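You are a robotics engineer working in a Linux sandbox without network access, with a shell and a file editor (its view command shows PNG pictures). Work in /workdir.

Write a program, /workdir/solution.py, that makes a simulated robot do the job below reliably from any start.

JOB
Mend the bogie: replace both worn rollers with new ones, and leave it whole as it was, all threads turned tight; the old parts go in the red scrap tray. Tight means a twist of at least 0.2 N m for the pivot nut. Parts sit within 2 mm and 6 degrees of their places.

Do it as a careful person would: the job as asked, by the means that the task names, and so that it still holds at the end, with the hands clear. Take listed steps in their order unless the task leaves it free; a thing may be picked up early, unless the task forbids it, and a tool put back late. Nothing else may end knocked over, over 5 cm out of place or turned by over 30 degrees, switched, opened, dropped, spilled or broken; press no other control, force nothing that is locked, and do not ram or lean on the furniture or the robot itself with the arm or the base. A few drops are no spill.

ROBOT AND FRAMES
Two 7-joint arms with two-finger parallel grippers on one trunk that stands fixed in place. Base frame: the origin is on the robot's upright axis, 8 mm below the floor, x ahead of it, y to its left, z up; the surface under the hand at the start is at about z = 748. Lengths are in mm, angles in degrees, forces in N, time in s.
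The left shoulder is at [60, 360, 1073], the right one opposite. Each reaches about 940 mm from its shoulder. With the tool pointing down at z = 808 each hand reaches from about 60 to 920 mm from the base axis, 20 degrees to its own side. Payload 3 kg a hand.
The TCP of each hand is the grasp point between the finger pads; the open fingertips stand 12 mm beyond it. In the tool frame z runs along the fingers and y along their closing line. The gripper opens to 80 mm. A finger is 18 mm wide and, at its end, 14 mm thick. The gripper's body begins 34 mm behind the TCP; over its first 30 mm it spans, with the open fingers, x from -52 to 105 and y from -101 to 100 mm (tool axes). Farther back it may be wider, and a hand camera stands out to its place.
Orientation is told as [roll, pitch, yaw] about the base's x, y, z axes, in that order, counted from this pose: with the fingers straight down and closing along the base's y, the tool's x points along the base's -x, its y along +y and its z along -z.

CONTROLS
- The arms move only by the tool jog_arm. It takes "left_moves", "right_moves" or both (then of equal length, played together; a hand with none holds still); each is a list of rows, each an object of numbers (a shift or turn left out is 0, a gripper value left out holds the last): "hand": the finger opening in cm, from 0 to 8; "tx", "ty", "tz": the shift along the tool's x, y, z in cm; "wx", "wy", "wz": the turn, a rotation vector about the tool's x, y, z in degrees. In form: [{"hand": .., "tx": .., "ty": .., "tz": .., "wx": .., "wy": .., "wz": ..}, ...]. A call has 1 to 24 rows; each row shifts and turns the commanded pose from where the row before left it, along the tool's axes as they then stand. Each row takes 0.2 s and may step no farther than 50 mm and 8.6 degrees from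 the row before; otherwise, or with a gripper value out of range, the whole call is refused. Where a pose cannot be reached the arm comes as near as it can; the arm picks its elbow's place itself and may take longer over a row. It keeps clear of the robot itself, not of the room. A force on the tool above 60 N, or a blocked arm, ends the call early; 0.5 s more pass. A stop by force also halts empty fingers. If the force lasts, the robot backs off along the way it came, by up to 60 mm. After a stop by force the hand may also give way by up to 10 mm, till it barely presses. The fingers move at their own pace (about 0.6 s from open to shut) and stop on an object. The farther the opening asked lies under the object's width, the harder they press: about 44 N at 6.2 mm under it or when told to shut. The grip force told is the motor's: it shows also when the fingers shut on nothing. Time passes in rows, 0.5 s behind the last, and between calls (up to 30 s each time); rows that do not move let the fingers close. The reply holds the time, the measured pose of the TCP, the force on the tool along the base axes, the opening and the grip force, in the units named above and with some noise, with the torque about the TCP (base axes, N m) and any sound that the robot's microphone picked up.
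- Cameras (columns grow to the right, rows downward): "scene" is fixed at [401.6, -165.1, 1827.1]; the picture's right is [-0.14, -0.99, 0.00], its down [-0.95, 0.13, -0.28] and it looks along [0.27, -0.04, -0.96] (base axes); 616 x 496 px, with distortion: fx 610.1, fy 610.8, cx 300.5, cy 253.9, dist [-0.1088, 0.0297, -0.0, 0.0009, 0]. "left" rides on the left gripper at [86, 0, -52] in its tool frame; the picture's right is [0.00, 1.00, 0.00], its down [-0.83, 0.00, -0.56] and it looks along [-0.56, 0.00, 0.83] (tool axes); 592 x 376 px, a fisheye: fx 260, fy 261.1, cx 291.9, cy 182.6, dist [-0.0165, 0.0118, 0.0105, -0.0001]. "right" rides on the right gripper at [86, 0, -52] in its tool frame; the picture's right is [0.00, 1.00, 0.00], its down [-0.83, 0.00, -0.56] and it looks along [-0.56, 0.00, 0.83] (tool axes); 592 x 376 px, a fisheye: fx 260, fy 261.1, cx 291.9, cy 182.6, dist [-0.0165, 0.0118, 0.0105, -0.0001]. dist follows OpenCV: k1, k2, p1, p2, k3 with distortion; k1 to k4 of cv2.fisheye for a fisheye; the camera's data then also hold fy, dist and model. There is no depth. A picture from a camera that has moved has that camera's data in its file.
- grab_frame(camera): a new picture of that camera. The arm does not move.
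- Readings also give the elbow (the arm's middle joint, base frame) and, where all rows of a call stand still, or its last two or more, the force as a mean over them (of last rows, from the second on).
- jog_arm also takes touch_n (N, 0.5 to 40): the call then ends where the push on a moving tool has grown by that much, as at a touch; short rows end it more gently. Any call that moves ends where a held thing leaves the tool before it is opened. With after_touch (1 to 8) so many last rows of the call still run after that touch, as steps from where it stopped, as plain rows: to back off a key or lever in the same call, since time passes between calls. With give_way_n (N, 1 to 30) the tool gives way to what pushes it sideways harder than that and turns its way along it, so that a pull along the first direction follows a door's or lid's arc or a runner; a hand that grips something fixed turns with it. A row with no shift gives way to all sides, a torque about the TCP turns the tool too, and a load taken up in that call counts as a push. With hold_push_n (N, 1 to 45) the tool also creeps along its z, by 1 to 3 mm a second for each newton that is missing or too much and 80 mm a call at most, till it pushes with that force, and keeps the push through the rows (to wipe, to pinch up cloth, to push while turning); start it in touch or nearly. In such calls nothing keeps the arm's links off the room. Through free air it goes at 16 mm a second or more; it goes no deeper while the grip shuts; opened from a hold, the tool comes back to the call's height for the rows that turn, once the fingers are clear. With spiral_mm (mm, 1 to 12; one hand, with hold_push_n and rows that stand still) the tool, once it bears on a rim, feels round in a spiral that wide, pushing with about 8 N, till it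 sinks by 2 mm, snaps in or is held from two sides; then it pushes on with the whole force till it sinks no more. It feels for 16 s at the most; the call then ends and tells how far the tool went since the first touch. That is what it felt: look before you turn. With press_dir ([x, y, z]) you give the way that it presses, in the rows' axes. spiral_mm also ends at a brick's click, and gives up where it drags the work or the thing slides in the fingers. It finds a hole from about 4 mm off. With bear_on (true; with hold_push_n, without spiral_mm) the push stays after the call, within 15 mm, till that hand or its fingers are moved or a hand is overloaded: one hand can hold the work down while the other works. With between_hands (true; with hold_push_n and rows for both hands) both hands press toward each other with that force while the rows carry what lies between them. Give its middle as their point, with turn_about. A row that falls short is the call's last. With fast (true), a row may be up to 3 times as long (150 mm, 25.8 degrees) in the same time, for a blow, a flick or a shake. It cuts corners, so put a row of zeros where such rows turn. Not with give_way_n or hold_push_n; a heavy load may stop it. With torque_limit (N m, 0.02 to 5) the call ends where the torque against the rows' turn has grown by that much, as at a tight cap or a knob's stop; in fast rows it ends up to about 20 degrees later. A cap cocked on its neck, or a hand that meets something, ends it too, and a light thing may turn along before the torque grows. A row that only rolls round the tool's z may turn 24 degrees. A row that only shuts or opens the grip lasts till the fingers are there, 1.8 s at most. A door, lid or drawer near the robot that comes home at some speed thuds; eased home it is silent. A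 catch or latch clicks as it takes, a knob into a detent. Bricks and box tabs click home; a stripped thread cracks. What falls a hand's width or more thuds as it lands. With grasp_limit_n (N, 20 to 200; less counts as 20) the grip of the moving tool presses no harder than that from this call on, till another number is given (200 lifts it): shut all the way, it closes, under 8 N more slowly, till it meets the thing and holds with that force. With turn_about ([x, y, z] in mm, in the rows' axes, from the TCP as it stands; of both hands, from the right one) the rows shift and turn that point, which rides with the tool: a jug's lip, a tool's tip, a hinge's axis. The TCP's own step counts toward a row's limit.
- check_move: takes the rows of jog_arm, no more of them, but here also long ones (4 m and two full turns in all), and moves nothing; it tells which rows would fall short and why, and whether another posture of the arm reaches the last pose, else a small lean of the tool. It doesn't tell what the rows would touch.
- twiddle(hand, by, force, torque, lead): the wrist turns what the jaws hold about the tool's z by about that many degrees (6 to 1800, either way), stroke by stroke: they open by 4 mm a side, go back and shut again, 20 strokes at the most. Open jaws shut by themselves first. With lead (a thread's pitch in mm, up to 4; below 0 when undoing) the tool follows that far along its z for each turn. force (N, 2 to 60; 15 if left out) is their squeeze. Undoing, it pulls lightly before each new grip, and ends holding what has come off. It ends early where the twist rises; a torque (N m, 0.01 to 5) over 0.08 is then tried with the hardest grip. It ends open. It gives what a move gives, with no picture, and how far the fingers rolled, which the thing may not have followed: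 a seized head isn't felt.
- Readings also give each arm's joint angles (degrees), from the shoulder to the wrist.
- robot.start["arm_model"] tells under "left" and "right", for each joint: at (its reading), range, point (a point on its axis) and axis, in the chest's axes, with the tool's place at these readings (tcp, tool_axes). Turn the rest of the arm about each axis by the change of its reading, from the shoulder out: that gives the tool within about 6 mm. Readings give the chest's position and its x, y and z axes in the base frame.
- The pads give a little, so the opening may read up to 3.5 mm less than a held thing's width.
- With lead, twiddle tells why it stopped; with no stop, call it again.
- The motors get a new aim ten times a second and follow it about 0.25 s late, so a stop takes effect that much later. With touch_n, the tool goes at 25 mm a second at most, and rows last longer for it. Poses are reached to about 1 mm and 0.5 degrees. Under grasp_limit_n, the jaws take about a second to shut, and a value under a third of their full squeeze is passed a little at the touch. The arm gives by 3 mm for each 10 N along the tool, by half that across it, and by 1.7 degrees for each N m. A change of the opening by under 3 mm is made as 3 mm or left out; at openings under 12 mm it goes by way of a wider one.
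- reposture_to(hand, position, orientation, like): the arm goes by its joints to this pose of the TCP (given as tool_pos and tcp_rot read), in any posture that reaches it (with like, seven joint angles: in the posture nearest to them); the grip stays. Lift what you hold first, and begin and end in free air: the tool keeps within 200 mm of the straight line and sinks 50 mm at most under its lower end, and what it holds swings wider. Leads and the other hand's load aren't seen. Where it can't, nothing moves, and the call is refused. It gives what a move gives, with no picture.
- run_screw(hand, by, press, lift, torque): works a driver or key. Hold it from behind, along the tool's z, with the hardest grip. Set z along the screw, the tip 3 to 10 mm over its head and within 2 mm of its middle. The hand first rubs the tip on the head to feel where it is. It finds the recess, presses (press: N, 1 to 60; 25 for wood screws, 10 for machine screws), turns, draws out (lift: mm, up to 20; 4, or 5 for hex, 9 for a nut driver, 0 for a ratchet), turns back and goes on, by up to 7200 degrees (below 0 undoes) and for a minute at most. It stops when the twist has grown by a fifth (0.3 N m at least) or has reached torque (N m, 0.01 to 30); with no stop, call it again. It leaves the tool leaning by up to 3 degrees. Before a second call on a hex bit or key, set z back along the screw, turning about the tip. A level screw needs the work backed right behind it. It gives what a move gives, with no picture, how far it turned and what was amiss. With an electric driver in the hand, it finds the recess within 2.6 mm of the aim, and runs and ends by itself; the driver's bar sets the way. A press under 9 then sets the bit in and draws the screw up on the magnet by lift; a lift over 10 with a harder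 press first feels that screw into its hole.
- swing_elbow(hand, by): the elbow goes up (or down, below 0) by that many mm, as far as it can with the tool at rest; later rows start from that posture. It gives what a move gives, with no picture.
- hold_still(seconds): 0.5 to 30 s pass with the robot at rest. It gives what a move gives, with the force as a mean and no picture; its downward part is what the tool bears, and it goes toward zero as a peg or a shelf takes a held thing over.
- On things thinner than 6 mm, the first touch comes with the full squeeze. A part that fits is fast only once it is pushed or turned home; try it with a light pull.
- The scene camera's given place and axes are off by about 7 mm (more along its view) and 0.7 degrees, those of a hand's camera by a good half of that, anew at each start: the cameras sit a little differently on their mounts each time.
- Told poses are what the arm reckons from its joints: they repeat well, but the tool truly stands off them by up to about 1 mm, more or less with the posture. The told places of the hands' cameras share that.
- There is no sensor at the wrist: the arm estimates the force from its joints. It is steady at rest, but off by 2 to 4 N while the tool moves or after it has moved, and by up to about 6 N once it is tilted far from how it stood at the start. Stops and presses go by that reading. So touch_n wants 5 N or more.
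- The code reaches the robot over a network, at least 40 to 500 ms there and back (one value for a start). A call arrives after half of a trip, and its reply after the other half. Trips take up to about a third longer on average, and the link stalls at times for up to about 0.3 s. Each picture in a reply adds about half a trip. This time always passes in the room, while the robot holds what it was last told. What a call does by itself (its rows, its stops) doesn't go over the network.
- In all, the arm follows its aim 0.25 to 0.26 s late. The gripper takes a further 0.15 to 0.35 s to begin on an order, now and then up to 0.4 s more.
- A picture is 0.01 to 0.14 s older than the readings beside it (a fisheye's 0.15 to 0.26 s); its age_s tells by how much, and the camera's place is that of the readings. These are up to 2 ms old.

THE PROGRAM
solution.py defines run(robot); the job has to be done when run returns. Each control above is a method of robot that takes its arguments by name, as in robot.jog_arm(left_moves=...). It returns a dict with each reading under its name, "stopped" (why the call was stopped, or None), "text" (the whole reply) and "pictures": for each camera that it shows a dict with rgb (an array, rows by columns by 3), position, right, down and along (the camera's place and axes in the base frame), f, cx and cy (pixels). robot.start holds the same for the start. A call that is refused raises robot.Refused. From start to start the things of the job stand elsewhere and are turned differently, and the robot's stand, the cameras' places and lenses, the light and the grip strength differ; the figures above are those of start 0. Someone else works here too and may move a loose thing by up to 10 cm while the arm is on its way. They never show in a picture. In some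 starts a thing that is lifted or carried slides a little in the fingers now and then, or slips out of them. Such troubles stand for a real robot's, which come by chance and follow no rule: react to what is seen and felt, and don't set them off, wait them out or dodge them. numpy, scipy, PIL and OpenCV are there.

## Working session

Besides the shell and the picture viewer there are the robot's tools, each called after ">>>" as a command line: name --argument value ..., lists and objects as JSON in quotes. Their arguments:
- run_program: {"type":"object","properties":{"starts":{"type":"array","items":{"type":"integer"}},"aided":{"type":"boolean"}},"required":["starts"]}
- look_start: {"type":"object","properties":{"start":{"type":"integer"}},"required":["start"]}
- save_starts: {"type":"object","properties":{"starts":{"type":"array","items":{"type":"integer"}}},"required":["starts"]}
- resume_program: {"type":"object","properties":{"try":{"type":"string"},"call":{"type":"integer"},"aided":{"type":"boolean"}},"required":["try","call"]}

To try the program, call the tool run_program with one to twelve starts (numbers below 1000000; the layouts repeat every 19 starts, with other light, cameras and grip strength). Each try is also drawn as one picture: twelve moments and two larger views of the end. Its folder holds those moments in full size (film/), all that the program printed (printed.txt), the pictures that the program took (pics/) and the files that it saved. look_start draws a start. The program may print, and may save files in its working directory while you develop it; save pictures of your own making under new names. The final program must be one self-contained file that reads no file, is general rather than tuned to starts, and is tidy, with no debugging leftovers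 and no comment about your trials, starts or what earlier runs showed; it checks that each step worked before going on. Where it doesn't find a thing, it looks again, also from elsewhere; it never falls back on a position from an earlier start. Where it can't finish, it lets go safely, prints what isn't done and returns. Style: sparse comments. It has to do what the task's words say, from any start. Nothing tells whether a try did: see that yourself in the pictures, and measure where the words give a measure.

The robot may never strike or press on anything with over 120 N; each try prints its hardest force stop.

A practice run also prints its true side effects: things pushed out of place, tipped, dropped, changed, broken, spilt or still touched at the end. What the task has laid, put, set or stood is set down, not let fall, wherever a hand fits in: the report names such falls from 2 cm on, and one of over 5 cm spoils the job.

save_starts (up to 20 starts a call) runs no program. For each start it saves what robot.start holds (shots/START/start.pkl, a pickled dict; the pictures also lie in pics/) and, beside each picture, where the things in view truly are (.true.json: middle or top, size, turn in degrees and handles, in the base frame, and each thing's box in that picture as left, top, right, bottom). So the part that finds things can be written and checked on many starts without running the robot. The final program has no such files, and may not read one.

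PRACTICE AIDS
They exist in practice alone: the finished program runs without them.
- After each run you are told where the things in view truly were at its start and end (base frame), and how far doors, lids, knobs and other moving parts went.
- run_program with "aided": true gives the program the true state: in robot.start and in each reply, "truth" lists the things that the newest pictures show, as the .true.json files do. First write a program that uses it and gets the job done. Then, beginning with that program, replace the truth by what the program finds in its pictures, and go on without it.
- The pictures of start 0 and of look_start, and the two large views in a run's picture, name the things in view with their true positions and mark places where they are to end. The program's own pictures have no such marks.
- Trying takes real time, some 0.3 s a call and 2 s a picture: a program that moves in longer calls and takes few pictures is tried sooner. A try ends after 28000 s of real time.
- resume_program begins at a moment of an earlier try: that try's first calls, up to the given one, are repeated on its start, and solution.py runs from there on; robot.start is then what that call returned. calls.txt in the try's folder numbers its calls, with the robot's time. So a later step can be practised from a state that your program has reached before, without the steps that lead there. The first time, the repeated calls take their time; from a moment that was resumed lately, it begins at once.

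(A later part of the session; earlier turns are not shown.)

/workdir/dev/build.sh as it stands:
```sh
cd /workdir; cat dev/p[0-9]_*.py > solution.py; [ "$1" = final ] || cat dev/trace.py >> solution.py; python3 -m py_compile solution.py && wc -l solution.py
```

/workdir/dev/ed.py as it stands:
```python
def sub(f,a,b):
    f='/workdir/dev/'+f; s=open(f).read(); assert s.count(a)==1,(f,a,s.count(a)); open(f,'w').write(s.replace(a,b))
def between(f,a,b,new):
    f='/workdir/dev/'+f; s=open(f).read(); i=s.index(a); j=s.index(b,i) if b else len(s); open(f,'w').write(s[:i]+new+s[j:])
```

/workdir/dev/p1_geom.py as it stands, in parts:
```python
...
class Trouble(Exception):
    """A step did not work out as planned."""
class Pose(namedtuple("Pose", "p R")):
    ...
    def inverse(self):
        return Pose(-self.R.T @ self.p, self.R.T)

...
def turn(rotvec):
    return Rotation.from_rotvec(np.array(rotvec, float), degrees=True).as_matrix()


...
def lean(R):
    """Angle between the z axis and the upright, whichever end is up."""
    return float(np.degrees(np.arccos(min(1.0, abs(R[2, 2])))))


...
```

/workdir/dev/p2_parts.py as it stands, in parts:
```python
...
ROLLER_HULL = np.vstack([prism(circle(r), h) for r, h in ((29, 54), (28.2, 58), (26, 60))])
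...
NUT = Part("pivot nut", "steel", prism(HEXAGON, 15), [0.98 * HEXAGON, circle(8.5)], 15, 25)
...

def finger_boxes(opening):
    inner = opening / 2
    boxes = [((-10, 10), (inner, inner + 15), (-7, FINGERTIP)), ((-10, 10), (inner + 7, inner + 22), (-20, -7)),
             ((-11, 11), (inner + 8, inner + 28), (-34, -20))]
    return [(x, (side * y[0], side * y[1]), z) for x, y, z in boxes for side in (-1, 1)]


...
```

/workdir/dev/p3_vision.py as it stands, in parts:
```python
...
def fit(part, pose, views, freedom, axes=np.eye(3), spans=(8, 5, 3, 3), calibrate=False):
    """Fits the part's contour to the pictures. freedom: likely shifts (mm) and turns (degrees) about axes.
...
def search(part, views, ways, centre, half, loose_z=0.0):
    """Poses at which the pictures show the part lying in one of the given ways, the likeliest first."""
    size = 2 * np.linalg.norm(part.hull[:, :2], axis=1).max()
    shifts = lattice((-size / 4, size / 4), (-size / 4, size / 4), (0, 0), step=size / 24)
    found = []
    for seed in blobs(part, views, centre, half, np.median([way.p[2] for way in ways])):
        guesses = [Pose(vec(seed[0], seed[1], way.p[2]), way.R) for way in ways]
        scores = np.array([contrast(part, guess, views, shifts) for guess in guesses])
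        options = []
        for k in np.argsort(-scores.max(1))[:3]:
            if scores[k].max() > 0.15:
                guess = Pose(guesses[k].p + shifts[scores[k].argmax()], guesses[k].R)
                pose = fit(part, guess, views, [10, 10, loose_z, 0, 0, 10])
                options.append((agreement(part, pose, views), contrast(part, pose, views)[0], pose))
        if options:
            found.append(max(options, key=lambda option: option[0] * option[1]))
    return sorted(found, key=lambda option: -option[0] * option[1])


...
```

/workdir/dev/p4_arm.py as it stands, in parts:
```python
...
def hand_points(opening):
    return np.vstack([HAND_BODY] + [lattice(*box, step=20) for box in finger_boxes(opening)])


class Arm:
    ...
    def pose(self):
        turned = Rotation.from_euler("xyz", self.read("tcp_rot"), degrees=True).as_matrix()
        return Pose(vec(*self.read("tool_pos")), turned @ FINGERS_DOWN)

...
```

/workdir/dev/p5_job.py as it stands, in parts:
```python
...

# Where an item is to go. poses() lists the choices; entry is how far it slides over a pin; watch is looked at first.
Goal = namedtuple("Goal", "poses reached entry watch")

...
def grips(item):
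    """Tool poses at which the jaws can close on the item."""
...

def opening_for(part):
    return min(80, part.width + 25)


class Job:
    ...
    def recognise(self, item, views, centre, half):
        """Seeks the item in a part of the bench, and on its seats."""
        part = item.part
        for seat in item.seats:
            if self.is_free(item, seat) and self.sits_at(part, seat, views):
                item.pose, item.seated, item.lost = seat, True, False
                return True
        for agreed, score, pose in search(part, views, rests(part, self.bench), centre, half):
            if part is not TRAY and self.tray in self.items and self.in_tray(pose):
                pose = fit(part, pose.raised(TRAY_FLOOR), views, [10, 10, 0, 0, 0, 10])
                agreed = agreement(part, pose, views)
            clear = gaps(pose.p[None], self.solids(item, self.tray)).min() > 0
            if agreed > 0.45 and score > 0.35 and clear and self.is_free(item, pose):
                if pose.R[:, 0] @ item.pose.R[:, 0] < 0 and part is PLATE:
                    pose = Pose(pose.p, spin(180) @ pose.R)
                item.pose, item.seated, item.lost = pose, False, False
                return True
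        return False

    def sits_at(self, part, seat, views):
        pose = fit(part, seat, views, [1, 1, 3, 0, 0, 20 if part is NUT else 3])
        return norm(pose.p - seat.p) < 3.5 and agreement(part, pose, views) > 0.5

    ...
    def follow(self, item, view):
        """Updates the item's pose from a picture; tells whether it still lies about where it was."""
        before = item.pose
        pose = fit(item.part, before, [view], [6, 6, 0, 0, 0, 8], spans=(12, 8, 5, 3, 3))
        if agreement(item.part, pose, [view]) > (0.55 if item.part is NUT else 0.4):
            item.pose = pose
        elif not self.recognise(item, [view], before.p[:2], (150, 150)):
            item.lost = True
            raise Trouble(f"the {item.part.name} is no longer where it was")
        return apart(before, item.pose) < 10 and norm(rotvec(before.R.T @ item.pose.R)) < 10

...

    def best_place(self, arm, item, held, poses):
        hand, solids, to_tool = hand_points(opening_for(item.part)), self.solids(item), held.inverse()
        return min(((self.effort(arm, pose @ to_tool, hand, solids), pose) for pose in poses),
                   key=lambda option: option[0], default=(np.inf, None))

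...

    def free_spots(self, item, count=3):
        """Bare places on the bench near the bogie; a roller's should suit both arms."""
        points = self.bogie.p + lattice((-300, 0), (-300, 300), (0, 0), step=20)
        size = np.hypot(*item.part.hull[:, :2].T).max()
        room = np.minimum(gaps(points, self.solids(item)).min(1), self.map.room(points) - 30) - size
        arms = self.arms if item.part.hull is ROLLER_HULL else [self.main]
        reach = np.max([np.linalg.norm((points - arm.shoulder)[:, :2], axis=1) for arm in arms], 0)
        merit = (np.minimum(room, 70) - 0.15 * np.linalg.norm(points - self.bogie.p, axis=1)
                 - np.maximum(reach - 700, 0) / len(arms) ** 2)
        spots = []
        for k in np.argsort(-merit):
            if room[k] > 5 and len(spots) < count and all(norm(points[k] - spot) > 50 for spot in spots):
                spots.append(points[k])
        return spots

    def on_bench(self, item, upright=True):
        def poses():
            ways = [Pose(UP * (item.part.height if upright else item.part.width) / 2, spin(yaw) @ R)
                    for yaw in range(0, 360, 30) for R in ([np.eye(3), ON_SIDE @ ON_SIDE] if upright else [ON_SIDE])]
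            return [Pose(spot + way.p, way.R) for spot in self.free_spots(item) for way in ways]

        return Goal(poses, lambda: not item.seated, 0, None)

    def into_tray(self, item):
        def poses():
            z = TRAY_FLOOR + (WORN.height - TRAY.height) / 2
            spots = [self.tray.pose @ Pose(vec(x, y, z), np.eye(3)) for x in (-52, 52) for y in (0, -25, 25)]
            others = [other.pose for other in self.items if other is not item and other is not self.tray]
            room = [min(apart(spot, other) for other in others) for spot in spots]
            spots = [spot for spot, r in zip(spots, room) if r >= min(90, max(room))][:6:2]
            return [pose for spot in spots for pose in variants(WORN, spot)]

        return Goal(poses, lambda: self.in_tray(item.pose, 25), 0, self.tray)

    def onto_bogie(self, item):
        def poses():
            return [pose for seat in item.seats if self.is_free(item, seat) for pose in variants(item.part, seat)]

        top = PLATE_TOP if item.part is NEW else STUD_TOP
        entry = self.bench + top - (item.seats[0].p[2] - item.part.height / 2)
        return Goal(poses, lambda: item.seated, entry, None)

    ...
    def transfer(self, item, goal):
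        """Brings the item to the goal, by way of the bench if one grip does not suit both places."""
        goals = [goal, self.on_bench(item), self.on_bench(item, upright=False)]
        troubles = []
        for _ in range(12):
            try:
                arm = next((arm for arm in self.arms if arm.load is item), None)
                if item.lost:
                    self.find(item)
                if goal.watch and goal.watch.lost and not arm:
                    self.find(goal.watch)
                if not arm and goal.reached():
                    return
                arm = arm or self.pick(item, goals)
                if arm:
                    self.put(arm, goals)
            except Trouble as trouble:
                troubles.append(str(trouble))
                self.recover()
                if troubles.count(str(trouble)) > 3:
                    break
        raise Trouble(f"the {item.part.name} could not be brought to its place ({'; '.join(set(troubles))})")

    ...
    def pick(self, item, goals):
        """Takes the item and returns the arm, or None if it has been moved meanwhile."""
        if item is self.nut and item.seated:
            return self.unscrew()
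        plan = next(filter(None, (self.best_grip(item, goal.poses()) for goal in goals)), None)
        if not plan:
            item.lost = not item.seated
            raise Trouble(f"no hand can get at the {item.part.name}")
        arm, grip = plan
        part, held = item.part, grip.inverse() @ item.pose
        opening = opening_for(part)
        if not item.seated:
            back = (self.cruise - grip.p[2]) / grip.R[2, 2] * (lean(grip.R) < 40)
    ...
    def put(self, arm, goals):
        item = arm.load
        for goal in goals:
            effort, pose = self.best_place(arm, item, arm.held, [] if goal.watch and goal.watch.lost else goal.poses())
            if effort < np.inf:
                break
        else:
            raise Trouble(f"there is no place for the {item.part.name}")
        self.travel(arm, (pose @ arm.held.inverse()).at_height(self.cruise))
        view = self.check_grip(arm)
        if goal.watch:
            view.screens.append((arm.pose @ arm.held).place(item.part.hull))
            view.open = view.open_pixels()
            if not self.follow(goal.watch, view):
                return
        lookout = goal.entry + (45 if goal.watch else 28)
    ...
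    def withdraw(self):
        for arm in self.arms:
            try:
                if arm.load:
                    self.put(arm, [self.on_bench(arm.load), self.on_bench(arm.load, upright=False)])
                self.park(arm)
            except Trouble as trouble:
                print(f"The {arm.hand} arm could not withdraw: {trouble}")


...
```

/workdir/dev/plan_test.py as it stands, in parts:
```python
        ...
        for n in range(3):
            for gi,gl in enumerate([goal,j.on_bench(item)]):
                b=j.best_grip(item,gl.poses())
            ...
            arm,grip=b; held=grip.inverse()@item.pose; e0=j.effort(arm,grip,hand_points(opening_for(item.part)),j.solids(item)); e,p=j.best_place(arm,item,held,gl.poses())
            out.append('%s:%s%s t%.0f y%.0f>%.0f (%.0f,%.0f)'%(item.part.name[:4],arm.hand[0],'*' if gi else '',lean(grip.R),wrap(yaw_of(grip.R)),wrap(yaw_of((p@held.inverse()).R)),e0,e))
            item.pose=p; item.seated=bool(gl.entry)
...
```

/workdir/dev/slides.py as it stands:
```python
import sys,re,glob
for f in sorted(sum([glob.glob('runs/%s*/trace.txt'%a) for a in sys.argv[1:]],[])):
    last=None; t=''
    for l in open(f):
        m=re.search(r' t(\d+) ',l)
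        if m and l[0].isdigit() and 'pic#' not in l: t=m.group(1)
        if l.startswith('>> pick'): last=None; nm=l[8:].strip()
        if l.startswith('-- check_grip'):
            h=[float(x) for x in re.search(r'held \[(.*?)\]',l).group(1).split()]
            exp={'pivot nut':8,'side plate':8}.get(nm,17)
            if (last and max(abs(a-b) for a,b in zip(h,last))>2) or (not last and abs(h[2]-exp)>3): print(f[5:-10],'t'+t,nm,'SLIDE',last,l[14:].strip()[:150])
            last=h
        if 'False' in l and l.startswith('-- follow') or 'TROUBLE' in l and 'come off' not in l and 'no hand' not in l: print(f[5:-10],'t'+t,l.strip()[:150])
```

```bash
cd /workdir/dev; python3 - <<'E'
from ed import *
J='p5_job.py'
sub('p2_parts.py','''def finger_boxes(opening):''','''def sliding(part, pose, shift, rise=0.0):
    """Freedom of a fit for a part on a level surface; an upright roller shows no turn."""
    return [shift, shift, rise, 0, 0, 0 if part.hull is ROLLER_HULL and lean(pose.R) < 45 else 10]


def finger_boxes(opening):''')
sub('p3_vision.py','pose = fit(part, guess, views, [10, 10, loose_z, 0, 0, 10])','pose = fit(part, guess, views, sliding(part, guess, 10, loose_z))')
sub(J,'views, [10, 10, 0, 0, 0, 10])','views, sliding(part, pose, 10))')
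sub(J,'[view], [6, 6, 0, 0, 0, 8], spans','[view], sliding(item.part, before, 6), spans')
sub(J,'views, [1, 1, 3, 0, 0, 20 if part is NUT else 3])','views, sliding(part, seat, 1, 3))')
sub(J,'''# Where an item is to go. poses() lists the choices; entry is how far it slides over a pin; watch is looked at first.
Goal = namedtuple("Goal", "poses reached entry watch")''','''# Where an item is to go: poses() lists the choices, entry is how far it slides over a pin,
# watch is an item to be looked at first, and toll weighs against a place that is only a stop on the way.
Goal = namedtuple("Goal", "poses reached entry watch toll", defaults=(0, None, 0))''')
sub(J,'return Goal(poses, lambda: not item.seated, 0, None)','return Goal(poses, lambda: not item.seated, toll=toll)')
sub(J,'def on_bench(self, item, upright=True):','def on_bench(self, item, upright=True, toll=0):')
sub(J,'25), 0, self.tray)','25), watch=self.tray)')
sub(J,'item.seated, entry, None)','item.seated, entry)')
between(J,'    def best_place(self','    def free_spots','''    def best_place(self, arm, item, held, places):
        """The least effort, with its goal and pose, among (goal, pose) pairs."""
        hand, solids, to_tool = hand_points(opening_for(item.part)), self.solids(item), held.inverse()
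        return min(((goal.toll + self.effort(arm, pose @ to_tool, hand, solids), goal, pose) for goal, pose in places),
                   key=lambda option: option[0], default=(np.inf, None, None))

    def best_grip(self, item, places):
        """The arm and the grip that suit both the place where the item lies and one of the others."""
        hand, solids = hand_points(opening_for(item.part)), self.solids(item)
        options = [(self.effort(arm, grip, hand, solids), arm, grip) for arm in self.arms for grip in grips(item)]
        least, best = np.inf, None
        for effort, arm, grip in sorted(options, key=lambda option: option[0]):
            if effort >= least:
                break
            worthwhile = [(goal, pose) for goal, pose in places if effort + goal.toll < least]
            effort += self.best_place(arm, item, grip.inverse() @ item.pose, worthwhile)[0]
            if effort < least:
                least, best = effort, (arm, grip)
        return best

''')
sub(J,'''def opening_for(part):''','''def places_of(goals):
    return [(goal, pose) for goal in goals if not (goal.watch and goal.watch.lost) for pose in goal.poses()]


def opening_for(part):''')
sub(J,'''        goals = [goal, self.on_bench(item), self.on_bench(item, upright=False)]
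        troubles = []
        for _ in range(12):
            try:
''','''        troubles, toll = [], 8
        for _ in range(12):
            goals = [goal, self.on_bench(item, True, toll), self.on_bench(item, False, toll + 30)]
            try:
''')
sub(J,'''                    self.put(arm, goals)
            except''','''                    self.put(arm, goals)
                    toll += 15
            except''')
sub(J,'plan = next(filter(None, (self.best_grip(item, goal.poses()) for goal in goals)), None)','plan = self.best_grip(item, places_of(goals))')
between(J,'        for goal in goals:\n            effort, pose = self.best_place','            raise Trouble(f"there is no place','''        effort, goal, pose = self.best_place(arm, item, arm.held, places_of(goals))
        if effort == np.inf:
''')
sub(J,'self.on_bench(arm.load, upright=False)]','self.on_bench(arm.load, False, 30)]')
between('plan_test.py',"            for gi,gl in enumerate","            out.append('%s:%s%s","""            pl_=places_of([goal,j.on_bench(item,True,8+15*n),j.on_bench(item,False,38+15*n)]); b=j.best_grip(item,pl_)
            if not b: out.append('FAIL '+item.part.name); break
            arm,grip=b; held=grip.inverse()@item.pose; e0=j.effort(arm,grip,hand_points(opening_for(item.part)),j.solids(item)); e,gl,p=j.best_place(arm,item,held,pl_); gi=gl is not goal
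""")
E
cd ..; python3 dev/plan_test.py | cut -d'|' -f3-6,9-; sh dev/build.sh
```

```text
 worn:r t0 y-75>0 (1,1) | worn:r t0 y60>30 (0,1) | new :r t10 y15>59 (4,1) | new :r t0 y15>67 (0,0) 
 worn:r t10 y60>75 (3,2) | worn:l t25 y-60>-60 (2,4) | new :l t10 y-30>-49 (1,1) | new :l t0 y-30>-66 (0,2) 
 worn:r t10 y60>-60 (1,2) | worn:r t10 y75>60 (4,1) | new :l t10 y-15>-70 (1,3) | new :r t25 y45>60 (3,2) 
 worn:r t25 y60>60 (3,3) | worn:l* t10 y-60>-36 (1,9) | worn:r t0 y60>36 (0,3) | new :l t10 y-60>-54 (1,1) | pivo:l t0 y-60>-24 (0,2) 1.5s
 worn:r t10 y60>60 (1,1) | worn:r t0 y75>30 (0,1) | new :l t10 y-15>-64 (1,3) | new :r t0 y75>-71 (0,2) 
 worn:r t10 y60>60 (1,1) | worn:r t10 y75>-60 (4,2) | new :l t10 y-15>-64 (2,2) | new :l* t0 y-30>-50 (0,8) | pivo:r t0 y60>27 (0,2) 1.2s
 worn:r t10 y60>60 (1,1) | worn:l* t0 y75>-49 (2,8) | worn:r t0 y45>34 (0,1) | new :l t0 y-30>75 (0,2) | pivo:l t0 y-60>-26 (0,1) 1.1s
 worn:r t10 y60>60 (3,1) | worn:l* t0 y75>-48 (2,8) | worn:r t0 y60>33 (1,1) | new :l t10 y-15>-55 (2,1) | pivo:l t0 y-60>-27 (0,1) 1.2s
 worn:r t10 y60>60 (1,1) | worn:r t0 y75>30 (2,1) | new :l t25 y-30>-64 (2,4) | new :r t0 y45>-65 (0,2) 
 worn:r t10 y60>60 (1,1) | worn:r t0 y75>30 (2,1) | new :l t25 y-15>-61 (3,4) | new :r t0 y30>-73 (0,1) 
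 worn:r t10 y60>-60 (1,2) | worn:r t10 y75>60 (4,1) | new :r t25 y45>53 (4,2) | new :r t10 y45>65 (1,4) 
 worn:r t10 y60>60 (1,1) | worn:r t0 y75>30 (1,1) | new :l t25 y-30>-69 (2,4) | new :r t0 y15>-73 (0,2) 
 worn:r t10 y60>60 (1,1) | worn:r t10 y75>75 (3,2) | new :l t10 y-45>-61 (1,2) | new :l* t0 y-15>-39 (0,8) | pivo:r t0 y60>33 (0,2) 1.2s
 worn:r t10 y60>60 (1,1) | worn:r t0 y75>30 (2,1) | new :r t38 y-180>-80 (12,6) | new :l t25 y-30>-59 (2,4) 
 worn:r t0 y-75>15 (2,1) | worn:r t0 y75>30 (2,1) | new :l t25 y-30>-68 (4,3) | new :r t0 y45>-79 (0,2) 
 worn:r t10 y60>60 (1,1) | worn:r t0 y75>30 (3,1) | new :l t25 y-45>-54 (2,3) | new :r t10 y45>54 (3,1) 
 worn:r t0 y-75>15 (1,1) | worn:r t0 y75>30 (2,1) | new :r t25 y30>63 (5,2) | new :l t25 y-30>-51 (2,7) 
 worn:r t10 y60>60 (1,1) | worn:r t0 y75>30 (3,1) | new :l t25 y-15>-71 (5,2) | new :l t10 y-30>-75 (1,4) 
 worn:r t0 y-75>15 (1,1) | worn:r t0 y75>30 (0,1) | new :r t38 y15>43 (6,5) | new :r t0 y45>70 (2,0) 
1222 solution.py
```

>>> run_program --starts '[3,4,6,7,8,9,10,13,14,16,17,18]' --aided true

```text
start 3: the program ran to its end; ended at 810 s after 284 calls; force stops 0; side effects: none; picture: runs/014_start3/film.png
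truly, at the start (base frame, mm): side plate middle [778.0, 70.0, 841.0], turned -84.0 degrees; new roller middle [620.0, 100.0, 767.0], turned 15.0 degrees; new roller middle [671.0, 338.0, 767.0], turned 16.0 degrees; pivot nut middle [778.0, 70.0, 854.0], turned -84.0 degrees; worn roller middle [773.0, 118.0, 805.0], turned -84.0 degrees; worn roller middle [782.0, 22.0, 805.0], turned -84.0 degrees; red scrap tray top [814.0, -147.0, 741.0], turned -84.0 degrees; red steel tray middle [814.0, -147.0, 755.0], turned -84.0 degrees
truly, at the end (base frame, mm): side plate middle [778.0, 70.0, 841.0], turned -85.0 degrees; new roller middle [773.0, 118.0, 805.0], turned 6.0 degrees; new roller middle [782.0, 22.0, 805.0], turned -39.0 degrees; pivot nut middle [778.0, 70.0, 854.0], turned -34.0 degrees; worn roller middle [785.0, -97.0, 771.0], turned -54.0 degrees; worn roller middle [820.0, -202.0, 771.0], turned -70.0 degrees; red scrap tray top [814.0, -147.0, 741.0], turned -84.0 degrees
The bogie is mended.

start 4: the program ran to its end; ended at 231 s after 72 calls; force stops 0; side effects: lr plate is still touched; picture: runs/014_start4/film.png
truly, at the start (base frame, mm): side plate middle [738.0, -128.0, 835.0], turned -96.0 degrees; new roller middle [692.0, 14.0, 761.0], turned 65.0 degrees; new roller middle [812.0, 176.0, 761.0], turned 118.0 degrees; pivot nut middle [738.0, -128.0, 851.0], turned 132.0 degrees; worn roller middle [743.0, -80.0, 799.0], turned -96.0 degrees; worn roller middle [732.0, -176.0, 799.0], turned -96.0 degrees; red scrap tray top [729.0, -348.0, 735.0], turned -96.0 degrees; red steel tray middle [729.0, -348.0, 749.0], turned -96.0 degrees
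truly, at the end (base frame, mm): side plate middle [737.0, -129.0, 924.0], turned -96.0 degrees; new roller middle [692.0, 14.0, 761.0], turned 65.0 degrees; new roller middle [812.0, 176.0, 761.0], turned 118.0 degrees; pivot nut middle [578.0, -208.0, 739.0], turned 90.0 degrees; worn roller middle [743.0, -80.0, 799.0], turned -96.0 degrees; worn roller middle [732.0, -176.0, 799.0], turned -96.0 degrees; red scrap tray top [729.0, -348.0, 735.0], turned -96.0 degrees; red steel tray middle [729.0, -348.0, 749.0], turned -96.0 degrees; wheel leaflet middle [995.0, -239.0, 864.0], turned -103.0 degrees
t227 TROUBLE put there is no place for the side plate
t228 TROUBLE put there is no place for the side plate
t229 TROUBLE put there is no place for the side plate
t230 TROUBLE put there is no place for the side plate
t231 TROUBLE transfer the side plate could not be brought to its place (there is no place for the side plate)
Stopped because the side plate could not be brought to its place (there is no place for the side plate). Not done: take off the nut and the side plate; put the worn rollers in the tray; fit the new rollers and the side plate; fit the nut and turn it tight.
t231 TROUBLE put there is no place for the side plate
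The right arm could not withdraw: there is no place for the side plate

start 6: the program ran to its end; ended at 821 s after 286 calls; force stops 0; side effects: none; picture: runs/014_start6/film.png
truly, at the start (base frame, mm): side plate middle [747.0, 51.0, 835.0], turned -86.0 degrees; new roller middle [763.0, 249.0, 761.0], turned -11.0 degrees; new roller middle [634.0, 297.0, 761.0], turned -10.0 degrees; pivot nut middle [747.0, 51.0, 849.0], turned 81.0 degrees; worn roller middle [743.0, 99.0, 799.0], turned -86.0 degrees; worn roller middle [750.0, 4.0, 799.0], turned -86.0 degrees; red scrap tray top [776.0, -167.0, 735.0], turned -86.0 degrees; red steel tray middle [776.0, -167.0, 749.0], turned -86.0 degrees
truly, at the end (base frame, mm): side plate middle [747.0, 51.0, 835.0], turned -86.0 degrees; new roller middle [743.0, 100.0, 799.0], turned -40.0 degrees; new roller middle [750.0, 4.0, 799.0], turned -50.0 degrees; pivot nut middle [747.0, 51.0, 848.0], turned -44.0 degrees; worn roller middle [748.0, -120.0, 765.0], turned 169.0 degrees; worn roller middle [780.0, -224.0, 765.0], turned -72.0 degrees; red scrap tray top [776.0, -167.0, 735.0], turned -86.0 degrees
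The bogie is mended.

start 7: the program ran to its end; ended at 523 s after 245 calls; force stops 0; side effects: none; picture: runs/014_start7/film.png
truly, at the start (base frame, mm): side plate middle [762.0, 68.0, 840.0], turned -87.0 degrees; new roller middle [852.0, 252.0, 766.0], turned 73.0 degrees; new roller middle [781.0, 410.0, 766.0], turned -165.0 degrees; pivot nut middle [762.0, 68.0, 853.0], turned -87.0 degrees; worn roller middle [760.0, 116.0, 804.0], turned -87.0 degrees; worn roller middle [764.0, 20.0, 804.0], turned -87.0 degrees; red scrap tray top [787.0, -151.0, 740.0], turned -87.0 degrees; red steel tray middle [787.0, -151.0, 754.0], turned -87.0 degrees
truly, at the end (base frame, mm): side plate middle [642.0, 268.0, 741.0], turned -29.0 degrees; new roller middle [852.0, 252.0, 766.0], turned 73.0 degrees; new roller middle [759.0, 116.0, 804.0], turned 153.0 degrees; pivot nut middle [603.0, 68.0, 744.0], turned -120.0 degrees; worn roller middle [761.0, -100.0, 770.0], turned 168.0 degrees; worn roller middle [793.0, -203.0, 770.0], turned -71.0 degrees; red scrap tray top [790.0, -150.0, 740.0], turned -88.0 degrees
t444 TROUBLE follow the new roller is no longer where it was
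t466 TROUBLE follow the new roller is no longer where it was
t476 TROUBLE find the right arm falls short
t494 TROUBLE follow the new roller is no longer where it was
t503 TROUBLE find the right arm falls short
t511 TROUBLE find the right arm falls short
t519 TROUBLE find the right arm falls short
t520 TROUBLE transfer the new roller could not be brought to its place (the new roller is no longer where it was; the right arm fall
Stopped because the new roller could not be brought to its place (the new roller is no longer where it was; the right arm falls short). Not done: fit the new rollers and the side plate; fit the nut and turn it tight.

start 8: the program ran to its end; ended at 729 s after 248 calls; force stops 0; side effects: none; picture: runs/014_start8/film.png
truly, at the start (base frame, mm): side plate middle [769.0, -121.0, 853.0], turned -93.0 degrees; new roller middle [827.0, 204.0, 779.0], turned 91.0 degrees; new roller middle [615.0, -39.0, 779.0], turned -13.0 degrees; pivot nut middle [769.0, -121.0, 869.0], turned -168.0 degrees; worn roller middle [771.0, -73.0, 817.0], turned -93.0 degrees; worn roller middle [766.0, -169.0, 817.0], turned -93.0 degrees; red scrap tray top [773.0, -341.0, 753.0], turned -93.0 degrees; red steel tray middle [773.0, -341.0, 767.0], turned -93.0 degrees
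truly, at the end (base frame, mm): side plate middle [769.0, -121.0, 853.0], turned -93.0 degrees; new roller middle [771.0, -73.0, 817.0], turned 63.0 degrees; new roller middle [766.0, -169.0, 817.0], turned -137.0 degrees; pivot nut middle [769.0, -121.0, 865.0], turned 133.0 degrees; worn roller middle [777.0, -289.0, 783.0], turned -124.0 degrees; worn roller middle [775.0, -392.0, 783.0], turned 12.0 degrees; red scrap tray top [773.0, -341.0, 753.0], turned -93.0 degrees; red steel tray middle [773.0, -341.0, 767.0], turned -93.0 degrees
The bogie is mended.

start 9: the program ran to its end; ended at 702 s after 255 calls; force stops 0; side effects: none; picture: runs/014_start9/film.png
truly, at the start (base frame, mm): side plate middle [776.0, -106.0, 835.0], turned -90.0 degrees; new roller middle [853.0, 126.0, 761.0], turned 106.0 degrees; new roller middle [668.0, -16.0, 761.0], turned -92.0 degrees; pivot nut middle [776.0, -106.0, 851.0], turned -169.0 degrees; worn roller middle [775.0, -58.0, 799.0], turned -90.0 degrees; worn roller middle [776.0, -154.0, 799.0], turned -90.0 degrees; red scrap tray top [791.0, -326.0, 735.0], turned -90.0 degrees; red steel tray middle [791.0, -326.0, 749.0], turned -90.0 degrees
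truly, at the end (base frame, mm): side plate middle [776.0, -106.0, 835.0], turned -90.0 degrees; new roller middle [775.0, -58.0, 799.0], turned 62.0 degrees; new roller middle [776.0, -154.0, 799.0], turned 162.0 degrees; pivot nut middle [776.0, -106.0, 847.0], turned 136.0 degrees; worn roller middle [791.0, -274.0, 765.0], turned -120.0 degrees; worn roller middle [791.0, -378.0, 765.0], turned 16.0 degrees; red scrap tray top [791.0, -326.0, 735.0], turned -90.0 degrees
The bogie is mended.

start 10: the program ran to its end; ended at 226 s after 71 calls; force stops 0; side effects: lr plate is still touched; picture: runs/014_start10/film.png
truly, at the start (base frame, mm): side plate middle [797.0, -102.0, 853.0], turned -96.0 degrees; new roller middle [655.0, -99.0, 779.0], turned 64.0 degrees; new roller middle [738.0, 141.0, 779.0], turned 61.0 degrees; pivot nut middle [797.0, -102.0, 870.0], turned -106.0 degrees; worn roller middle [802.0, -54.0, 817.0], turned -96.0 degrees; worn roller middle [792.0, -149.0, 817.0], turned -96.0 degrees; red scrap tray top [788.0, -322.0, 753.0], turned -96.0 degrees
truly, at the end (base frame, mm): side plate middle [797.0, -102.0, 941.0], turned -96.0 degrees; new roller middle [655.0, -99.0, 779.0], turned 64.0 degrees; new roller middle [738.0, 141.0, 779.0], turned 61.0 degrees; pivot nut middle [617.0, -282.0, 757.0], turned -150.0 degrees; worn roller middle [802.0, -54.0, 817.0], turned -96.0 degrees; worn roller middle [792.0, -149.0, 817.0], turned -96.0 degrees; red scrap tray top [788.0, -322.0, 753.0], turned -96.0 degrees; red steel tray middle [788.0, -322.0, 767.0], turned -96.0 degrees; wheel leaflet middle [1095.0, -44.0, 882.0], turned -97.0 degrees
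t223 TROUBLE put there is no place for the side plate
t223 TROUBLE put there is no place for the side plate
t224 TROUBLE put there is no place for the side plate
t225 TROUBLE put there is no place for the side plate
t226 TROUBLE transfer the side plate could not be brought to its place (there is no place for the side plate)
Stopped because the side plate could not be brought to its place (there is no place for the side plate). Not done: take off the nut and the side plate; put the worn rollers in the tray; fit the new rollers and the side plate; fit the nut and turn it tight.
t226 TROUBLE put there is no place for the side plate
The right arm could not withdraw: there is no place for the side plate

start 13: the program ran to its end; ended at 812 s after 286 calls; force stops 1, the hardest at 60 N; side effects: none; picture: runs/014_start13/film.png
truly, at the start (base frame, mm): side plate middle [768.0, -119.0, 839.0], turned -97.0 degrees; new roller middle [866.0, -32.0, 765.0], turned -17.0 degrees; new roller middle [710.0, 183.0, 765.0], turned -158.0 degrees; pivot nut middle [768.0, -119.0, 854.0], turned 64.0 degrees; worn roller middle [773.0, -71.0, 803.0], turned -97.0 degrees; worn roller middle [762.0, -167.0, 803.0], turned -97.0 degrees; red scrap tray top [757.0, -339.0, 739.0], turned -97.0 degrees; red steel tray middle [757.0, -339.0, 753.0], turned -97.0 degrees
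truly, at the end (base frame, mm): side plate middle [768.0, -119.0, 839.0], turned -97.0 degrees; new roller middle [773.0, -72.0, 803.0], turned -100.0 degrees; new roller middle [762.0, -167.0, 803.0], turned -103.0 degrees; pivot nut middle [768.0, -119.0, 851.0], turned -167.0 degrees; worn roller middle [765.0, -288.0, 769.0], turned -141.0 degrees; worn roller middle [753.0, -391.0, 769.0], turned -7.0 degrees; red scrap tray top [757.0, -339.0, 739.0], turned -97.0 degrees; red steel tray middle [757.0, -339.0, 753.0], turned -97.0 degrees
t340 TROUBLE pick the fingers touched something on the way to the new roller
t362 TROUBLE pick the fingers touched something on the way to the new roller
t388 TROUBLE pick the right arm was stopped: stopped in row 3 (right hand): the force on the tool passed its limit at 60 N (the 
t400 TROUBLE put the right arm falls short
The bogie is mended.

start 14: the program ran to its end; ended at 666 s after 248 calls; force stops 0; side effects: none; picture: runs/014_start14/film.png
truly, at the start (base frame, mm): side plate middle [757.0, -96.0, 853.0], turned -94.0 degrees; new roller middle [846.0, 51.0, 779.0], turned -41.0 degrees; new roller middle [619.0, -12.0, 779.0], turned 90.0 degrees; pivot nut middle [757.0, -96.0, 869.0], turned 91.0 degrees; worn roller middle [761.0, -48.0, 817.0], turned -94.0 degrees; worn roller middle [754.0, -144.0, 817.0], turned -94.0 degrees; red scrap tray top [757.0, -316.0, 753.0], turned -94.0 degrees
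truly, at the end (base frame, mm): side plate middle [757.0, -95.0, 853.0], turned -94.0 degrees; new roller middle [760.0, -48.0, 817.0], turned -60.0 degrees; new roller middle [754.0, -144.0, 817.0], turned -21.0 degrees; pivot nut middle [757.0, -96.0, 865.0], turned -168.0 degrees; worn roller middle [762.0, -263.0, 783.0], turned -139.0 degrees; worn roller middle [757.0, -367.0, 783.0], turned -4.0 degrees; red scrap tray top [757.0, -316.0, 753.0], turned -94.0 degrees; red steel tray middle [757.0, -316.0, 767.0], turned -94.0 degrees
The bogie is mended.

start 16: the program ran to its end; ended at 527 s after 186 calls; force stops 0; side effects: none; picture: runs/014_start16/film.png
truly, at the start (base frame, mm): side plate middle [780.0, -147.0, 837.0], turned -95.0 degrees; new roller middle [813.0, 127.0, 763.0], turned -104.0 degrees; new roller middle [824.0, 26.0, 763.0], turned 112.0 degrees; pivot nut middle [780.0, -147.0, 849.0], turned -95.0 degrees; worn roller middle [785.0, -99.0, 801.0], turned -95.0 degrees; worn roller middle [776.0, -195.0, 801.0], turned -95.0 degrees; red scrap tray top [774.0, -367.0, 737.0], turned -95.0 degrees
truly, at the end (base frame, mm): side plate middle [642.0, 36.0, 738.0], turned -120.0 degrees; new roller middle [813.0, 127.0, 763.0], turned -104.0 degrees; new roller middle [660.0, -87.0, 763.0], turned 111.0 degrees; pivot nut middle [621.0, -207.0, 740.0], turned -150.0 degrees; worn roller middle [779.0, -316.0, 767.0], turned -140.0 degrees; worn roller middle [771.0, -417.0, 767.0], turned -5.0 degrees; red scrap tray top [776.0, -367.0, 737.0], turned -95.0 degrees
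t432 TROUBLE put the new roller did not come to rest where it should
t456 TROUBLE put the new roller did not come to rest where it should
t480 TROUBLE put the new roller did not come to rest where it should
t505 TROUBLE put the new roller did not come to rest where it should
t508 TROUBLE transfer the new roller could not be brought to its place (the new roller did not come to rest where it should)
Stopped because the new roller could not be brought to its place (the new roller did not come to rest where it should). Not done: fit the new rollers and the side plate; fit the nut and turn it tight.

start 17: the program ran to its end; ended at 728 s after 262 calls; force stops 0; side effects: none; picture: runs/014_start17/film.png
truly, at the start (base frame, mm): side plate middle [744.0, -16.0, 844.0], turned -91.0 degrees; new roller middle [904.0, 265.0, 770.0], turned -65.0 degrees; new roller middle [724.0, 204.0, 770.0], turned -61.0 degrees; pivot nut middle [744.0, -16.0, 857.0], turned 40.0 degrees; worn roller middle [745.0, 32.0, 808.0], turned -91.0 degrees; worn roller middle [744.0, -64.0, 808.0], turned -91.0 degrees; red scrap tray top [756.0, -236.0, 744.0], turned -91.0 degrees; red steel tray middle [756.0, -236.0, 758.0], turned -91.0 degrees
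truly, at the end (base frame, mm): side plate middle [744.0, -17.0, 844.0], turned -91.0 degrees; new roller middle [745.0, 31.0, 808.0], turned -111.0 degrees; new roller middle [743.0, -64.0, 808.0], turned -110.0 degrees; pivot nut middle [744.0, -16.0, 857.0], turned 134.0 degrees; worn roller middle [758.0, -185.0, 774.0], turned -106.0 degrees; worn roller middle [757.0, -288.0, 774.0], turned 14.0 degrees; red scrap tray top [756.0, -236.0, 744.0], turned -91.0 degrees
The bogie is mended.

start 18: the program ran to its end; ended at 741 s after 252 calls; force stops 0; side effects: none; picture: runs/014_start18/film.png
truly, at the start (base frame, mm): side plate middle [772.0, -219.0, 844.0], turned -95.0 degrees; new roller middle [770.0, -64.0, 770.0], turned -120.0 degrees; new roller middle [836.0, 40.0, 770.0], turned 162.0 degrees; pivot nut middle [772.0, -219.0, 858.0], turned 138.0 degrees; worn roller middle [776.0, -171.0, 808.0], turned -95.0 degrees; worn roller middle [767.0, -267.0, 808.0], turned -95.0 degrees; red scrap tray top [767.0, -439.0, 744.0], turned -95.0 degrees
truly, at the end (base frame, mm): side plate middle [772.0, -219.0, 844.0], turned -95.0 degrees; new roller middle [776.0, -171.0, 808.0], turned -96.0 degrees; new roller middle [767.0, -267.0, 808.0], turned -157.0 degrees; pivot nut middle [772.0, -219.0, 857.0], turned 70.0 degrees; worn roller middle [773.0, -388.0, 774.0], turned -140.0 degrees; worn roller middle [760.0, -492.0, 774.0], turned -5.0 degrees; red scrap tray top [767.0, -439.0, 744.0], turned -95.0 degrees; red steel tray middle [767.0, -439.0, 758.0], turned -95.0 degrees
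t482 TROUBLE put the side plate did not come to rest where it should
The bogie is mended.
```

```bash
cd /workdir; python3 dev/slides.py 014 | grep -v 'no place' | cut -c1-190; tail -22 runs/014_start4/trace.txt | head -9 | cut -c1-180; echo; grep -n -B8 -A12 -m1 'TROUBLE' runs/014_start7/trace.txt | cut -c1-180;  grep -n -B5 -A1 -m1 'falls short' runs/014_start7/trace.txt | cut -c1-180
```

```text
014_start13 t340 !! TROUBLE in pick : the fingers touched something on the way to the new roller
014_start13 t362 !! TROUBLE in pick : the fingers touched something on the way to the new roller
014_start13 t388 !! TROUBLE in pick : the right arm was stopped: stopped in row 3 (right hand): the force on the tool passed its limit at 60 N (the readings are from a
014_start13 t400 !! TROUBLE in put : the right arm falls short
014_start13 t453 new roller SLIDE [8.1, 0.2, 18.1] held [5.4 -0.2 11.2] [62.4 -150.1 -10.5] | [761.3 -167.5 803.2] y7.9 l6.6 ag0.91 co0.95 ERR [-0.7 -0.5 0.2] dy0.0 tilt0
014_start14 t331 new roller SLIDE None held [8.6 0.2 13.8] [-60.3 -144.5 13.3] | [759.9 -46.6 932.2] y-19.1 l0.6 ag0.99 co0.84 ERR [-0.1 1.4 1.2] dy0.0 tilt0
014_start14 t416 side plate SLIDE None held [0.8 0.0 3.7] [-0.2 172.6 0.0] | [757.4 -96.3 944.9] y85.2 l7.4 ag0.62 co0.63 ERR [0.4 -0.3 4.9] dy0.2 tilt0
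014_start14 t418 side plate SLIDE [0.8, 0.0, 3.7] held [0.6 0.2 8.5] [0.1 179.2 -0.1] | [756.9 -95.6 904.4] y86.4 l6.8 ag0.70 co0.66 ERR [-0.1 -0.6 -0.6] dy0.4 tilt7
014_start16 t432 !! TROUBLE in put : the new roller did not come to rest where it should
014_start16 t456 !! TROUBLE in put : the new roller did not come to rest where it should
014_start16 t480 !! TROUBLE in put : the new roller did not come to rest where it should
014_start16 t505 !! TROUBLE in put : the new roller did not come to rest where it should
014_start16 t508 !! TROUBLE in transfer : the new roller could not be brought to its place (the new roller did not come to rest where it should)
014_start18 t395 new roller SLIDE None held [11.2 -0.1 11.6] [19.0 -145.2 -6.2] | [765.2 -268.4 924.6] y39.0 l3.9 ag0.86 co0.93 ERR [-0.8 -1.4 1.6] dy0.0 tilt0
014_start18 t472 side plate SLIDE [0.7, 0.0, 5.4] held [1.0 0.0 1.0] [0.3 172.5 0.0] | [772.1 -218.4 905.3] y84.0 l5.9 ag0.63 co0.68 ERR [0.1 0.6 6.3] dy-1.0 tilt2
014_start18 t482 side plate SLIDE [1.0, 0.0, 1.0] held [1.8 -0.0 -1.2] [0.9 161.6 -0.0] | [771.4 -218.8 853.0] y84.4 l11.3 ag0.84 co0.70 ERR [-0.6 0.2 9.0] dy-0.6 tilt0
014_start18 t482 !! TROUBLE in put : the side plate did not come to rest where it should
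014_start18 t500 side plate SLIDE [2.0, 0.0, -0.1] held [1.1 -0.2 8.3] [1.4 166.1 -0.2] | [772.2 -218.8 843.3] y83.9 l2.4 ag0.69 co0.68 ERR [0.2 0.2 -0.7] dy-1.1 tilt0
014_start3 t522 -- follow side plate False [651.6 238.2 741.8] y149.3 l0.0 ag0.97 co0.83 ERR [-0.4 -0.8 -0.2] dy-0.7 tilt0
014_start7 t444 !! TROUBLE in follow : the new roller is no longer where it was
014_start7 t466 !! TROUBLE in follow : the new roller is no longer where it was
014_start7 t476 !! TROUBLE in find : the right arm falls short
014_start7 t494 !! TROUBLE in follow : the new roller is no longer where it was
014_start7 t503 !! TROUBLE in find : the right arm falls short
014_start7 t511 !! TROUBLE in find : the right arm falls short
014_start7 t519 !! TROUBLE in find : the right arm falls short
014_start7 t520 !! TROUBLE in transfer : the new roller could not be brought to its place (the new roller is no longer where it was; the right arm falls short)
014_start8 t299 worn roller SLIDE None held [0.3 0.4 22.3] [19.6 178.6 -0.2] | [773.7 -288.8 926.5] y57.8 l0.8 ag0.97 co0.72 ERR [-1.3 0.2 0.5] dy0.0 tilt0
014_start8 t335 new roller SLIDE None held [7.4 -0.2 13.9] [-40.5 -149.7 9.1] | [769.4 -71.2 933.5] y-32.7 l0.8 ag1.00 co0.90 ERR [-0.6 0.8 1.5] dy0.0 tilt0
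014_start8 t474 pivot nut SLIDE None held [2.6 -0.2 4.9] [4.5 -178.7 -0.0] | [768.6 -120.5 943.8] y27.6 l1.3 ag0.75 co0.11 ERR [-2.4 -1.5 1.8] dy-2.4 tilt0
67   jog_arm t226 r [737.4 -127.6 886.6] [-0.2 -0.2 83.7] w45.6 F[-0 0 -5] q[3 43 20 85 -17 54 -56]  
68   jog_arm t227 r [737.1 -128.5 931.8] [-0.2 -0.3 83.7] w45.6 F[-2 -1 -5] q[2 40 21 84 -16 59 -56]  
>> put 
!! TROUBLE in put : there is no place for the side plate
>> recover 
69   jog_arm t228 l [480.2 400.3 1080.4] [-0.1 -0.2 -0.2] w79.9 F[0 0 -1] q[-9 -22 3 141 2 62 -7]  
>> put 
!! TROUBLE in put : there is no place for the side plate
>> recover 

232->> pick new roller
233--- best_grip right [433.1 -294.0 770.3] yaw 0 tilt 55
234-170   jog_arm t438 l [759.2 115.1 936.0] [-0.5 0.1 -58.1] w80.0 F[-0 3 -0] q[5 45 20 74 -16 64 -31]  
235-171   jog_arm t442 l [480.9 400.7 1080.8] [-0.1 0.3 -0.2] w80.0 F[0 1 -1] q[-15 -22 9 140 4 62 -9]  
236-172   jog_arm t444 r [433.0 -293.9 936.3] [-0.3 54.8 0.0] w80.0 F[1 -1 -1] q[-15 18 23 120 1 98 10]  
237-173   pic#36 right 
238--- sits_at new roller False [763.9 20.2 804.3] y92.3 l0.0 ag0.00 co0.00 ERR [4.9 -95.8 0.3] dy0.0 tilt0
239--- recognise new roller False seated=False [433.1 -294.0 765.3] y90.2 l90.0 ag0.00 co0.00 ERR [-325.9 -410.0 -38.7] dy0.0 tilt0
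240:!! TROUBLE in follow : the new roller is no longer where it was
241->> recover 
242-174   jog_arm t445 l [481.1 400.5 1081.0] [-0.1 0.2 -0.3] w80.0 F[1 1 0] q[-15 -22 9 140 4 62 -9]  
243-175   jog_arm t446 r [433.0 -294.0 936.4] [-0.3 54.8 0.0] w80.0 F[1 -1 -1] q[-15 18 23 120 1 97 10]  
244->> find new roller
245-176   jog_arm t449 r [396.7 -300.4 946.2] [0.1 -9.9 10.1] w80.0 F[0 -1 -1] q[-6 -30 21 171 21 29 -14]  
246-177   pic#37 right 
247--- sits_at new roller False [763.9 20.2 804.3] y92.3 l0.0 ag0.00 co0.00 ERR [4.9 -95.8 0.3] dy0.0 tilt0
248--- recognise new roller False seated=False [433.1 -294.0 765.3] y90.2 l90.0 ag0.00 co0.00 ERR [-325.9 -410.0 -38.7] dy0.0 tilt0
249-178   jog_arm t451 r [335.2 -184.2 947.0] [0.0 -10.1 -0.9] w80.0 F[0 -1 0] q[5 -37 39 172 29 34 17]  
250-179   pic#38 right 
251--- sits_at new roller False [763.9 20.2 804.3] y92.3 l0.0 ag0.00 co-0.03 ERR [4.9 -95.8 0.3] dy0.0 tilt0
252--- recognise new roller False seated=False [433.1 -294.0 765.3] y90.2 l90.0 ag0.00 co0.00 ERR [-325.9 -410.0 -38.7] dy0.0 tilt0
284--- sits_at new roller False [763.9 20.2 804.3] y92.3 l0.0 ag0.00 co-0.05 ERR [4.9 -95.8 0.3] dy0.0 tilt0
285--- recognise new roller False seated=False [433.6 -293.6 765.3] y89.9 l90.0 ag0.00 co0.00 ERR [-325.4 -409.6 -38.7] dy0.0 tilt0
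286-197   jog_arm t474 r [338.5 -303.4 946.3] [0.2 -10.2 10.8] w80.0 F[-0 -1 1] q[-45 -96 73 174 81 91 -49]  
287-198   jog_arm t475 r [338.5 -303.3 946.1] [0.2 -10.2 10.8] w80.0 F[-1 -1 1] q[-45 -96 73 174 81 91 -49]  
288-199   jog_arm t476 r [338.5 -303.4 946.1] [0.2 -10.2 10.8] w80.0 F[-1 -1 1] q[-45 -96 73 174 81 91 -49]  
289:!! TROUBLE in find : the right arm falls short
290->> recover 
```

```bash
cd /workdir; grep -B16 -A2 -m1 'TROUBLE' runs/014_start16/trace.txt | cut -c1-180; echo; grep -B14 -A16 -m1 'TROUBLE' runs/014_start18/trace.txt | cut -c1-180
```

```text
135   pic#26 right 
-- follow new roller True [823.5 25.0 762.7] y0.0 l0.0 ag0.98 co0.99 ERR [-0.5 -1.0 -0.3] dy0.0 tilt0
136   jog_arm t414 r [823.7 25.1 780.2] [-0.1 -25.1 30.1] w57.1 F[-1 -0 -1] q[23 74 6 52 -7 30 -2]  
137   jog_arm t415 r [823.3 25.6 800.1] [-0.2 -25.0 30.2] w57.1 F[-1 0 -5] q[23 71 6 54 -7 30 -1]  
138   jog_arm t417 r [823.7 25.4 932.3] [-0.2 -25.0 30.2] w57.1 F[-2 0 -4] q[22 56 7 61 -6 38 -1]  
>> put 
139   jog_arm t420 r [775.2 -194.5 932.9] [0.0 -25.0 54.5] w57.1 F[-2 0 -5] q[-13 37 28 98 3 31 -50]  
140   pic#27 right new roller [776 -194 915] y136 t0
-- check_grip held [7.9 -0.1 15.4] [42.1 -156.6 -6.6] | [774.9 -195.1 915.6] y24.3 l6.7 ag0.97 co0.92 ERR [-1.1 -1.1 0.6] dy0.0 tilt0
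141   jog_arm t422 r [777.1 -192.2 916.3] [0.0 -18.6 54.6] w57.1 F[-1 0 -5] q[-8 39 23 93 -2 37 -45]  
142   pic#28 right new roller [776 -193 899] y136 t6
-- check_grip held [7.9 0.1 14.4] [41.9 -156.1 -6.6] | [775.4 -194.5 900.1] y24.6 l0.3 ag0.90 co0.90 ERR [-0.6 -1.5 1.1] dy0.0 tilt6
143   jog_arm t425 r [778.2 -191.6 880.0] [-0.1 -18.9 54.7] w57.1 F[1 2 -4] q[-7 43 22 93 -2 33 -45] {'touch_n': 7} STOP r 12: touch
144   jog_arm t432 r [777.3 -192.0 878.6] [-0.8 -19.8 54.3] w57.1 F[-1 2 -3] q[-8 42 22 94 -2 31 -45] {'hold_push_n': 12, 'spiral_mm': 5} STOP r 4: it sank and bears again, or is h
145   pic#29 right new roller [777 -193 861] y135 t5
-- check_grip held [8.0 0.1 14.8] [42.1 -156.9 -6.2] | [775.9 -194.1 862.0] y24.0 l1.9 ag0.95 co0.97 ERR [-1.1 -1.1 1.0] dy0.0 tilt5
!! TROUBLE in put : the new roller did not come to rest where it should
>> recover 
146   jog_arm t433 l [478.7 399.8 1078.8] [0.0 0.1 -0.1] w80.0 F[-0 -1 -1] q[-15 -23 9 141 4 62 -9]  

177   jog_arm t465 r [632.7 2.8 773.1] [0.0 0.0 60.0] w45.3 F[-1 1 -4] q[8 52 28 93 -33 44 -9]  
178   jog_arm t467 r [633.0 2.4 939.8] [0.0 0.0 60.0] w45.3 F[1 0 -2] q[3 36 36 95 -24 57 -14]  
>> put 
179   jog_arm t470 r [773.0 -218.2 939.0] [0.1 0.1 83.7] w45.3 F[0 1 -3] q[-14 45 34 79 -26 64 -59]  
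180   pic#39 right side plate [773 -219 932] y-95 t0
-- check_grip held [0.7 0.0 5.4] [1.1 178.1 -0.1] | [772.9 -218.9 933.6] y84.4 l1.8 ag0.58 co0.56 ERR [-0.1 0.1 1.6] dy-0.6 tilt0
181   jog_arm t472 r [772.2 -217.4 906.3] [-0.2 1.6 83.8] w45.3 F[-1 1 -2] q[-12 47 33 80 -28 61 -58]  
182   pic#40 right side plate [772 -219 899] y-95 t2
-- check_grip held [1.0 0.0 1.0] [0.3 172.5 0.0] | [772.1 -218.4 905.3] y84.0 l5.9 ag0.63 co0.68 ERR [0.1 0.6 6.3] dy-1.0 tilt2
183   jog_arm t474 r [772.7 -217.7 901.7] [0.0 7.5 83.7] w45.3 F[-1 0 -2] q[-8 48 30 77 -32 66 -55]  
184   jog_arm t477 r [772.3 -217.1 851.3] [0.0 7.5 83.7] w45.1 F[0 2 -1] q[-8 52 30 77 -35 62 -54] {'touch_n': 7} STOP r 15: touch
185   jog_arm t482 r [771.6 -217.2 851.6] [-0.4 7.1 83.7] w45.1 F[0 3 -2] q[-8 52 29 78 -35 61 -54] {'hold_push_n': 12, 'spiral_mm': 5} STOP r 4: it sank and bears again, or is hel
186   pic#41 right 
-- check_grip held [1.8 -0.0 -1.2] [0.9 161.6 -0.0] | [771.4 -218.8 853.0] y84.4 l11.3 ag0.84 co0.70 ERR [-0.6 0.2 9.0] dy-0.6 tilt0
!! TROUBLE in put : the side plate did not come to rest where it should
>> recover 
187   jog_arm t483 l [480.6 400.5 1077.7] [-0.4 -0.1 -0.1] w80.0 F[1 -1 -1] q[-48 -28 38 140 20 64 -22]  
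188   jog_arm t485 r [771.0 -216.9 939.9] [-0.3 7.1 83.7] w45.1 F[0 1 -4] q[-9 45 32 77 -31 68 -56]  
>> put 
189   jog_arm t487 r [772.7 -217.3 940.5] [-0.2 18.5 83.2] w45.1 F[0 1 -4] q[-2 48 26 70 -37 78 -53]  
190   pic#42 right side plate [773 -221 934] y-96 t11
-- check_grip held [2.2 0.0 0.7] [2.1 165.6 -0.2] | [772.4 -219.6 940.6] y84.6 l4.1 ag0.70 co0.82 ERR [-0.6 1.4 6.6] dy0.6 tilt11
191   jog_arm t489 r [772.7 -216.9 900.9] [-0.3 14.3 82.8] w45.1 F[0 1 -2] q[-4 49 27 73 -36 71 -52]  
192   pic#43 right side plate [772 -220 894] y-96 t7
-- check_grip held [2.0 0.0 -0.1] [1.4 163.9 -0.2] | [772.4 -218.8 901.5] y83.8 l1.8 ag0.76 co0.82 ERR [0.4 1.2 7.5] dy-0.2 tilt7
193   jog_arm t491 r [772.4 -217.4 899.7] [-0.2 15.9 82.8] w45.1 F[1 -0 -2] q[-3 50 26 72 -36 72 -52]  
194   jog_arm t495 r [772.6 -215.8 851.1] [-0.3 16.1 83.2] w45.1 F[0 1 -3] q[-2 54 25 73 -38 68 -51] {'touch_n': 7} STOP r 15: touch
195   jog_arm t500 r [772.4 -215.4 851.0] [-0.1 16.3 82.9] w45.1 F[1 1 -0] q[-1 54 24 72 -37 68 -51] {'hold_push_n': 12, 'spiral_mm': 5} STOP r 4: it sank and bears again, or is he
196   pic#44 right 
-- check_grip held [1.1 -0.2 8.3] [1.4 166.1 -0.2] | [772.2 -218.8 843.3] y83.9 l2.4 ag0.69 co0.68 ERR [0.2 0.2 -0.7] dy-1.1 tilt0
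197   jog_arm t502 r [772.4 -215.3 851.1] [-0.1 16.3 82.9] w71.2 F[2 1 2] q[-1 54 24 72 -37 68 -51]  
```

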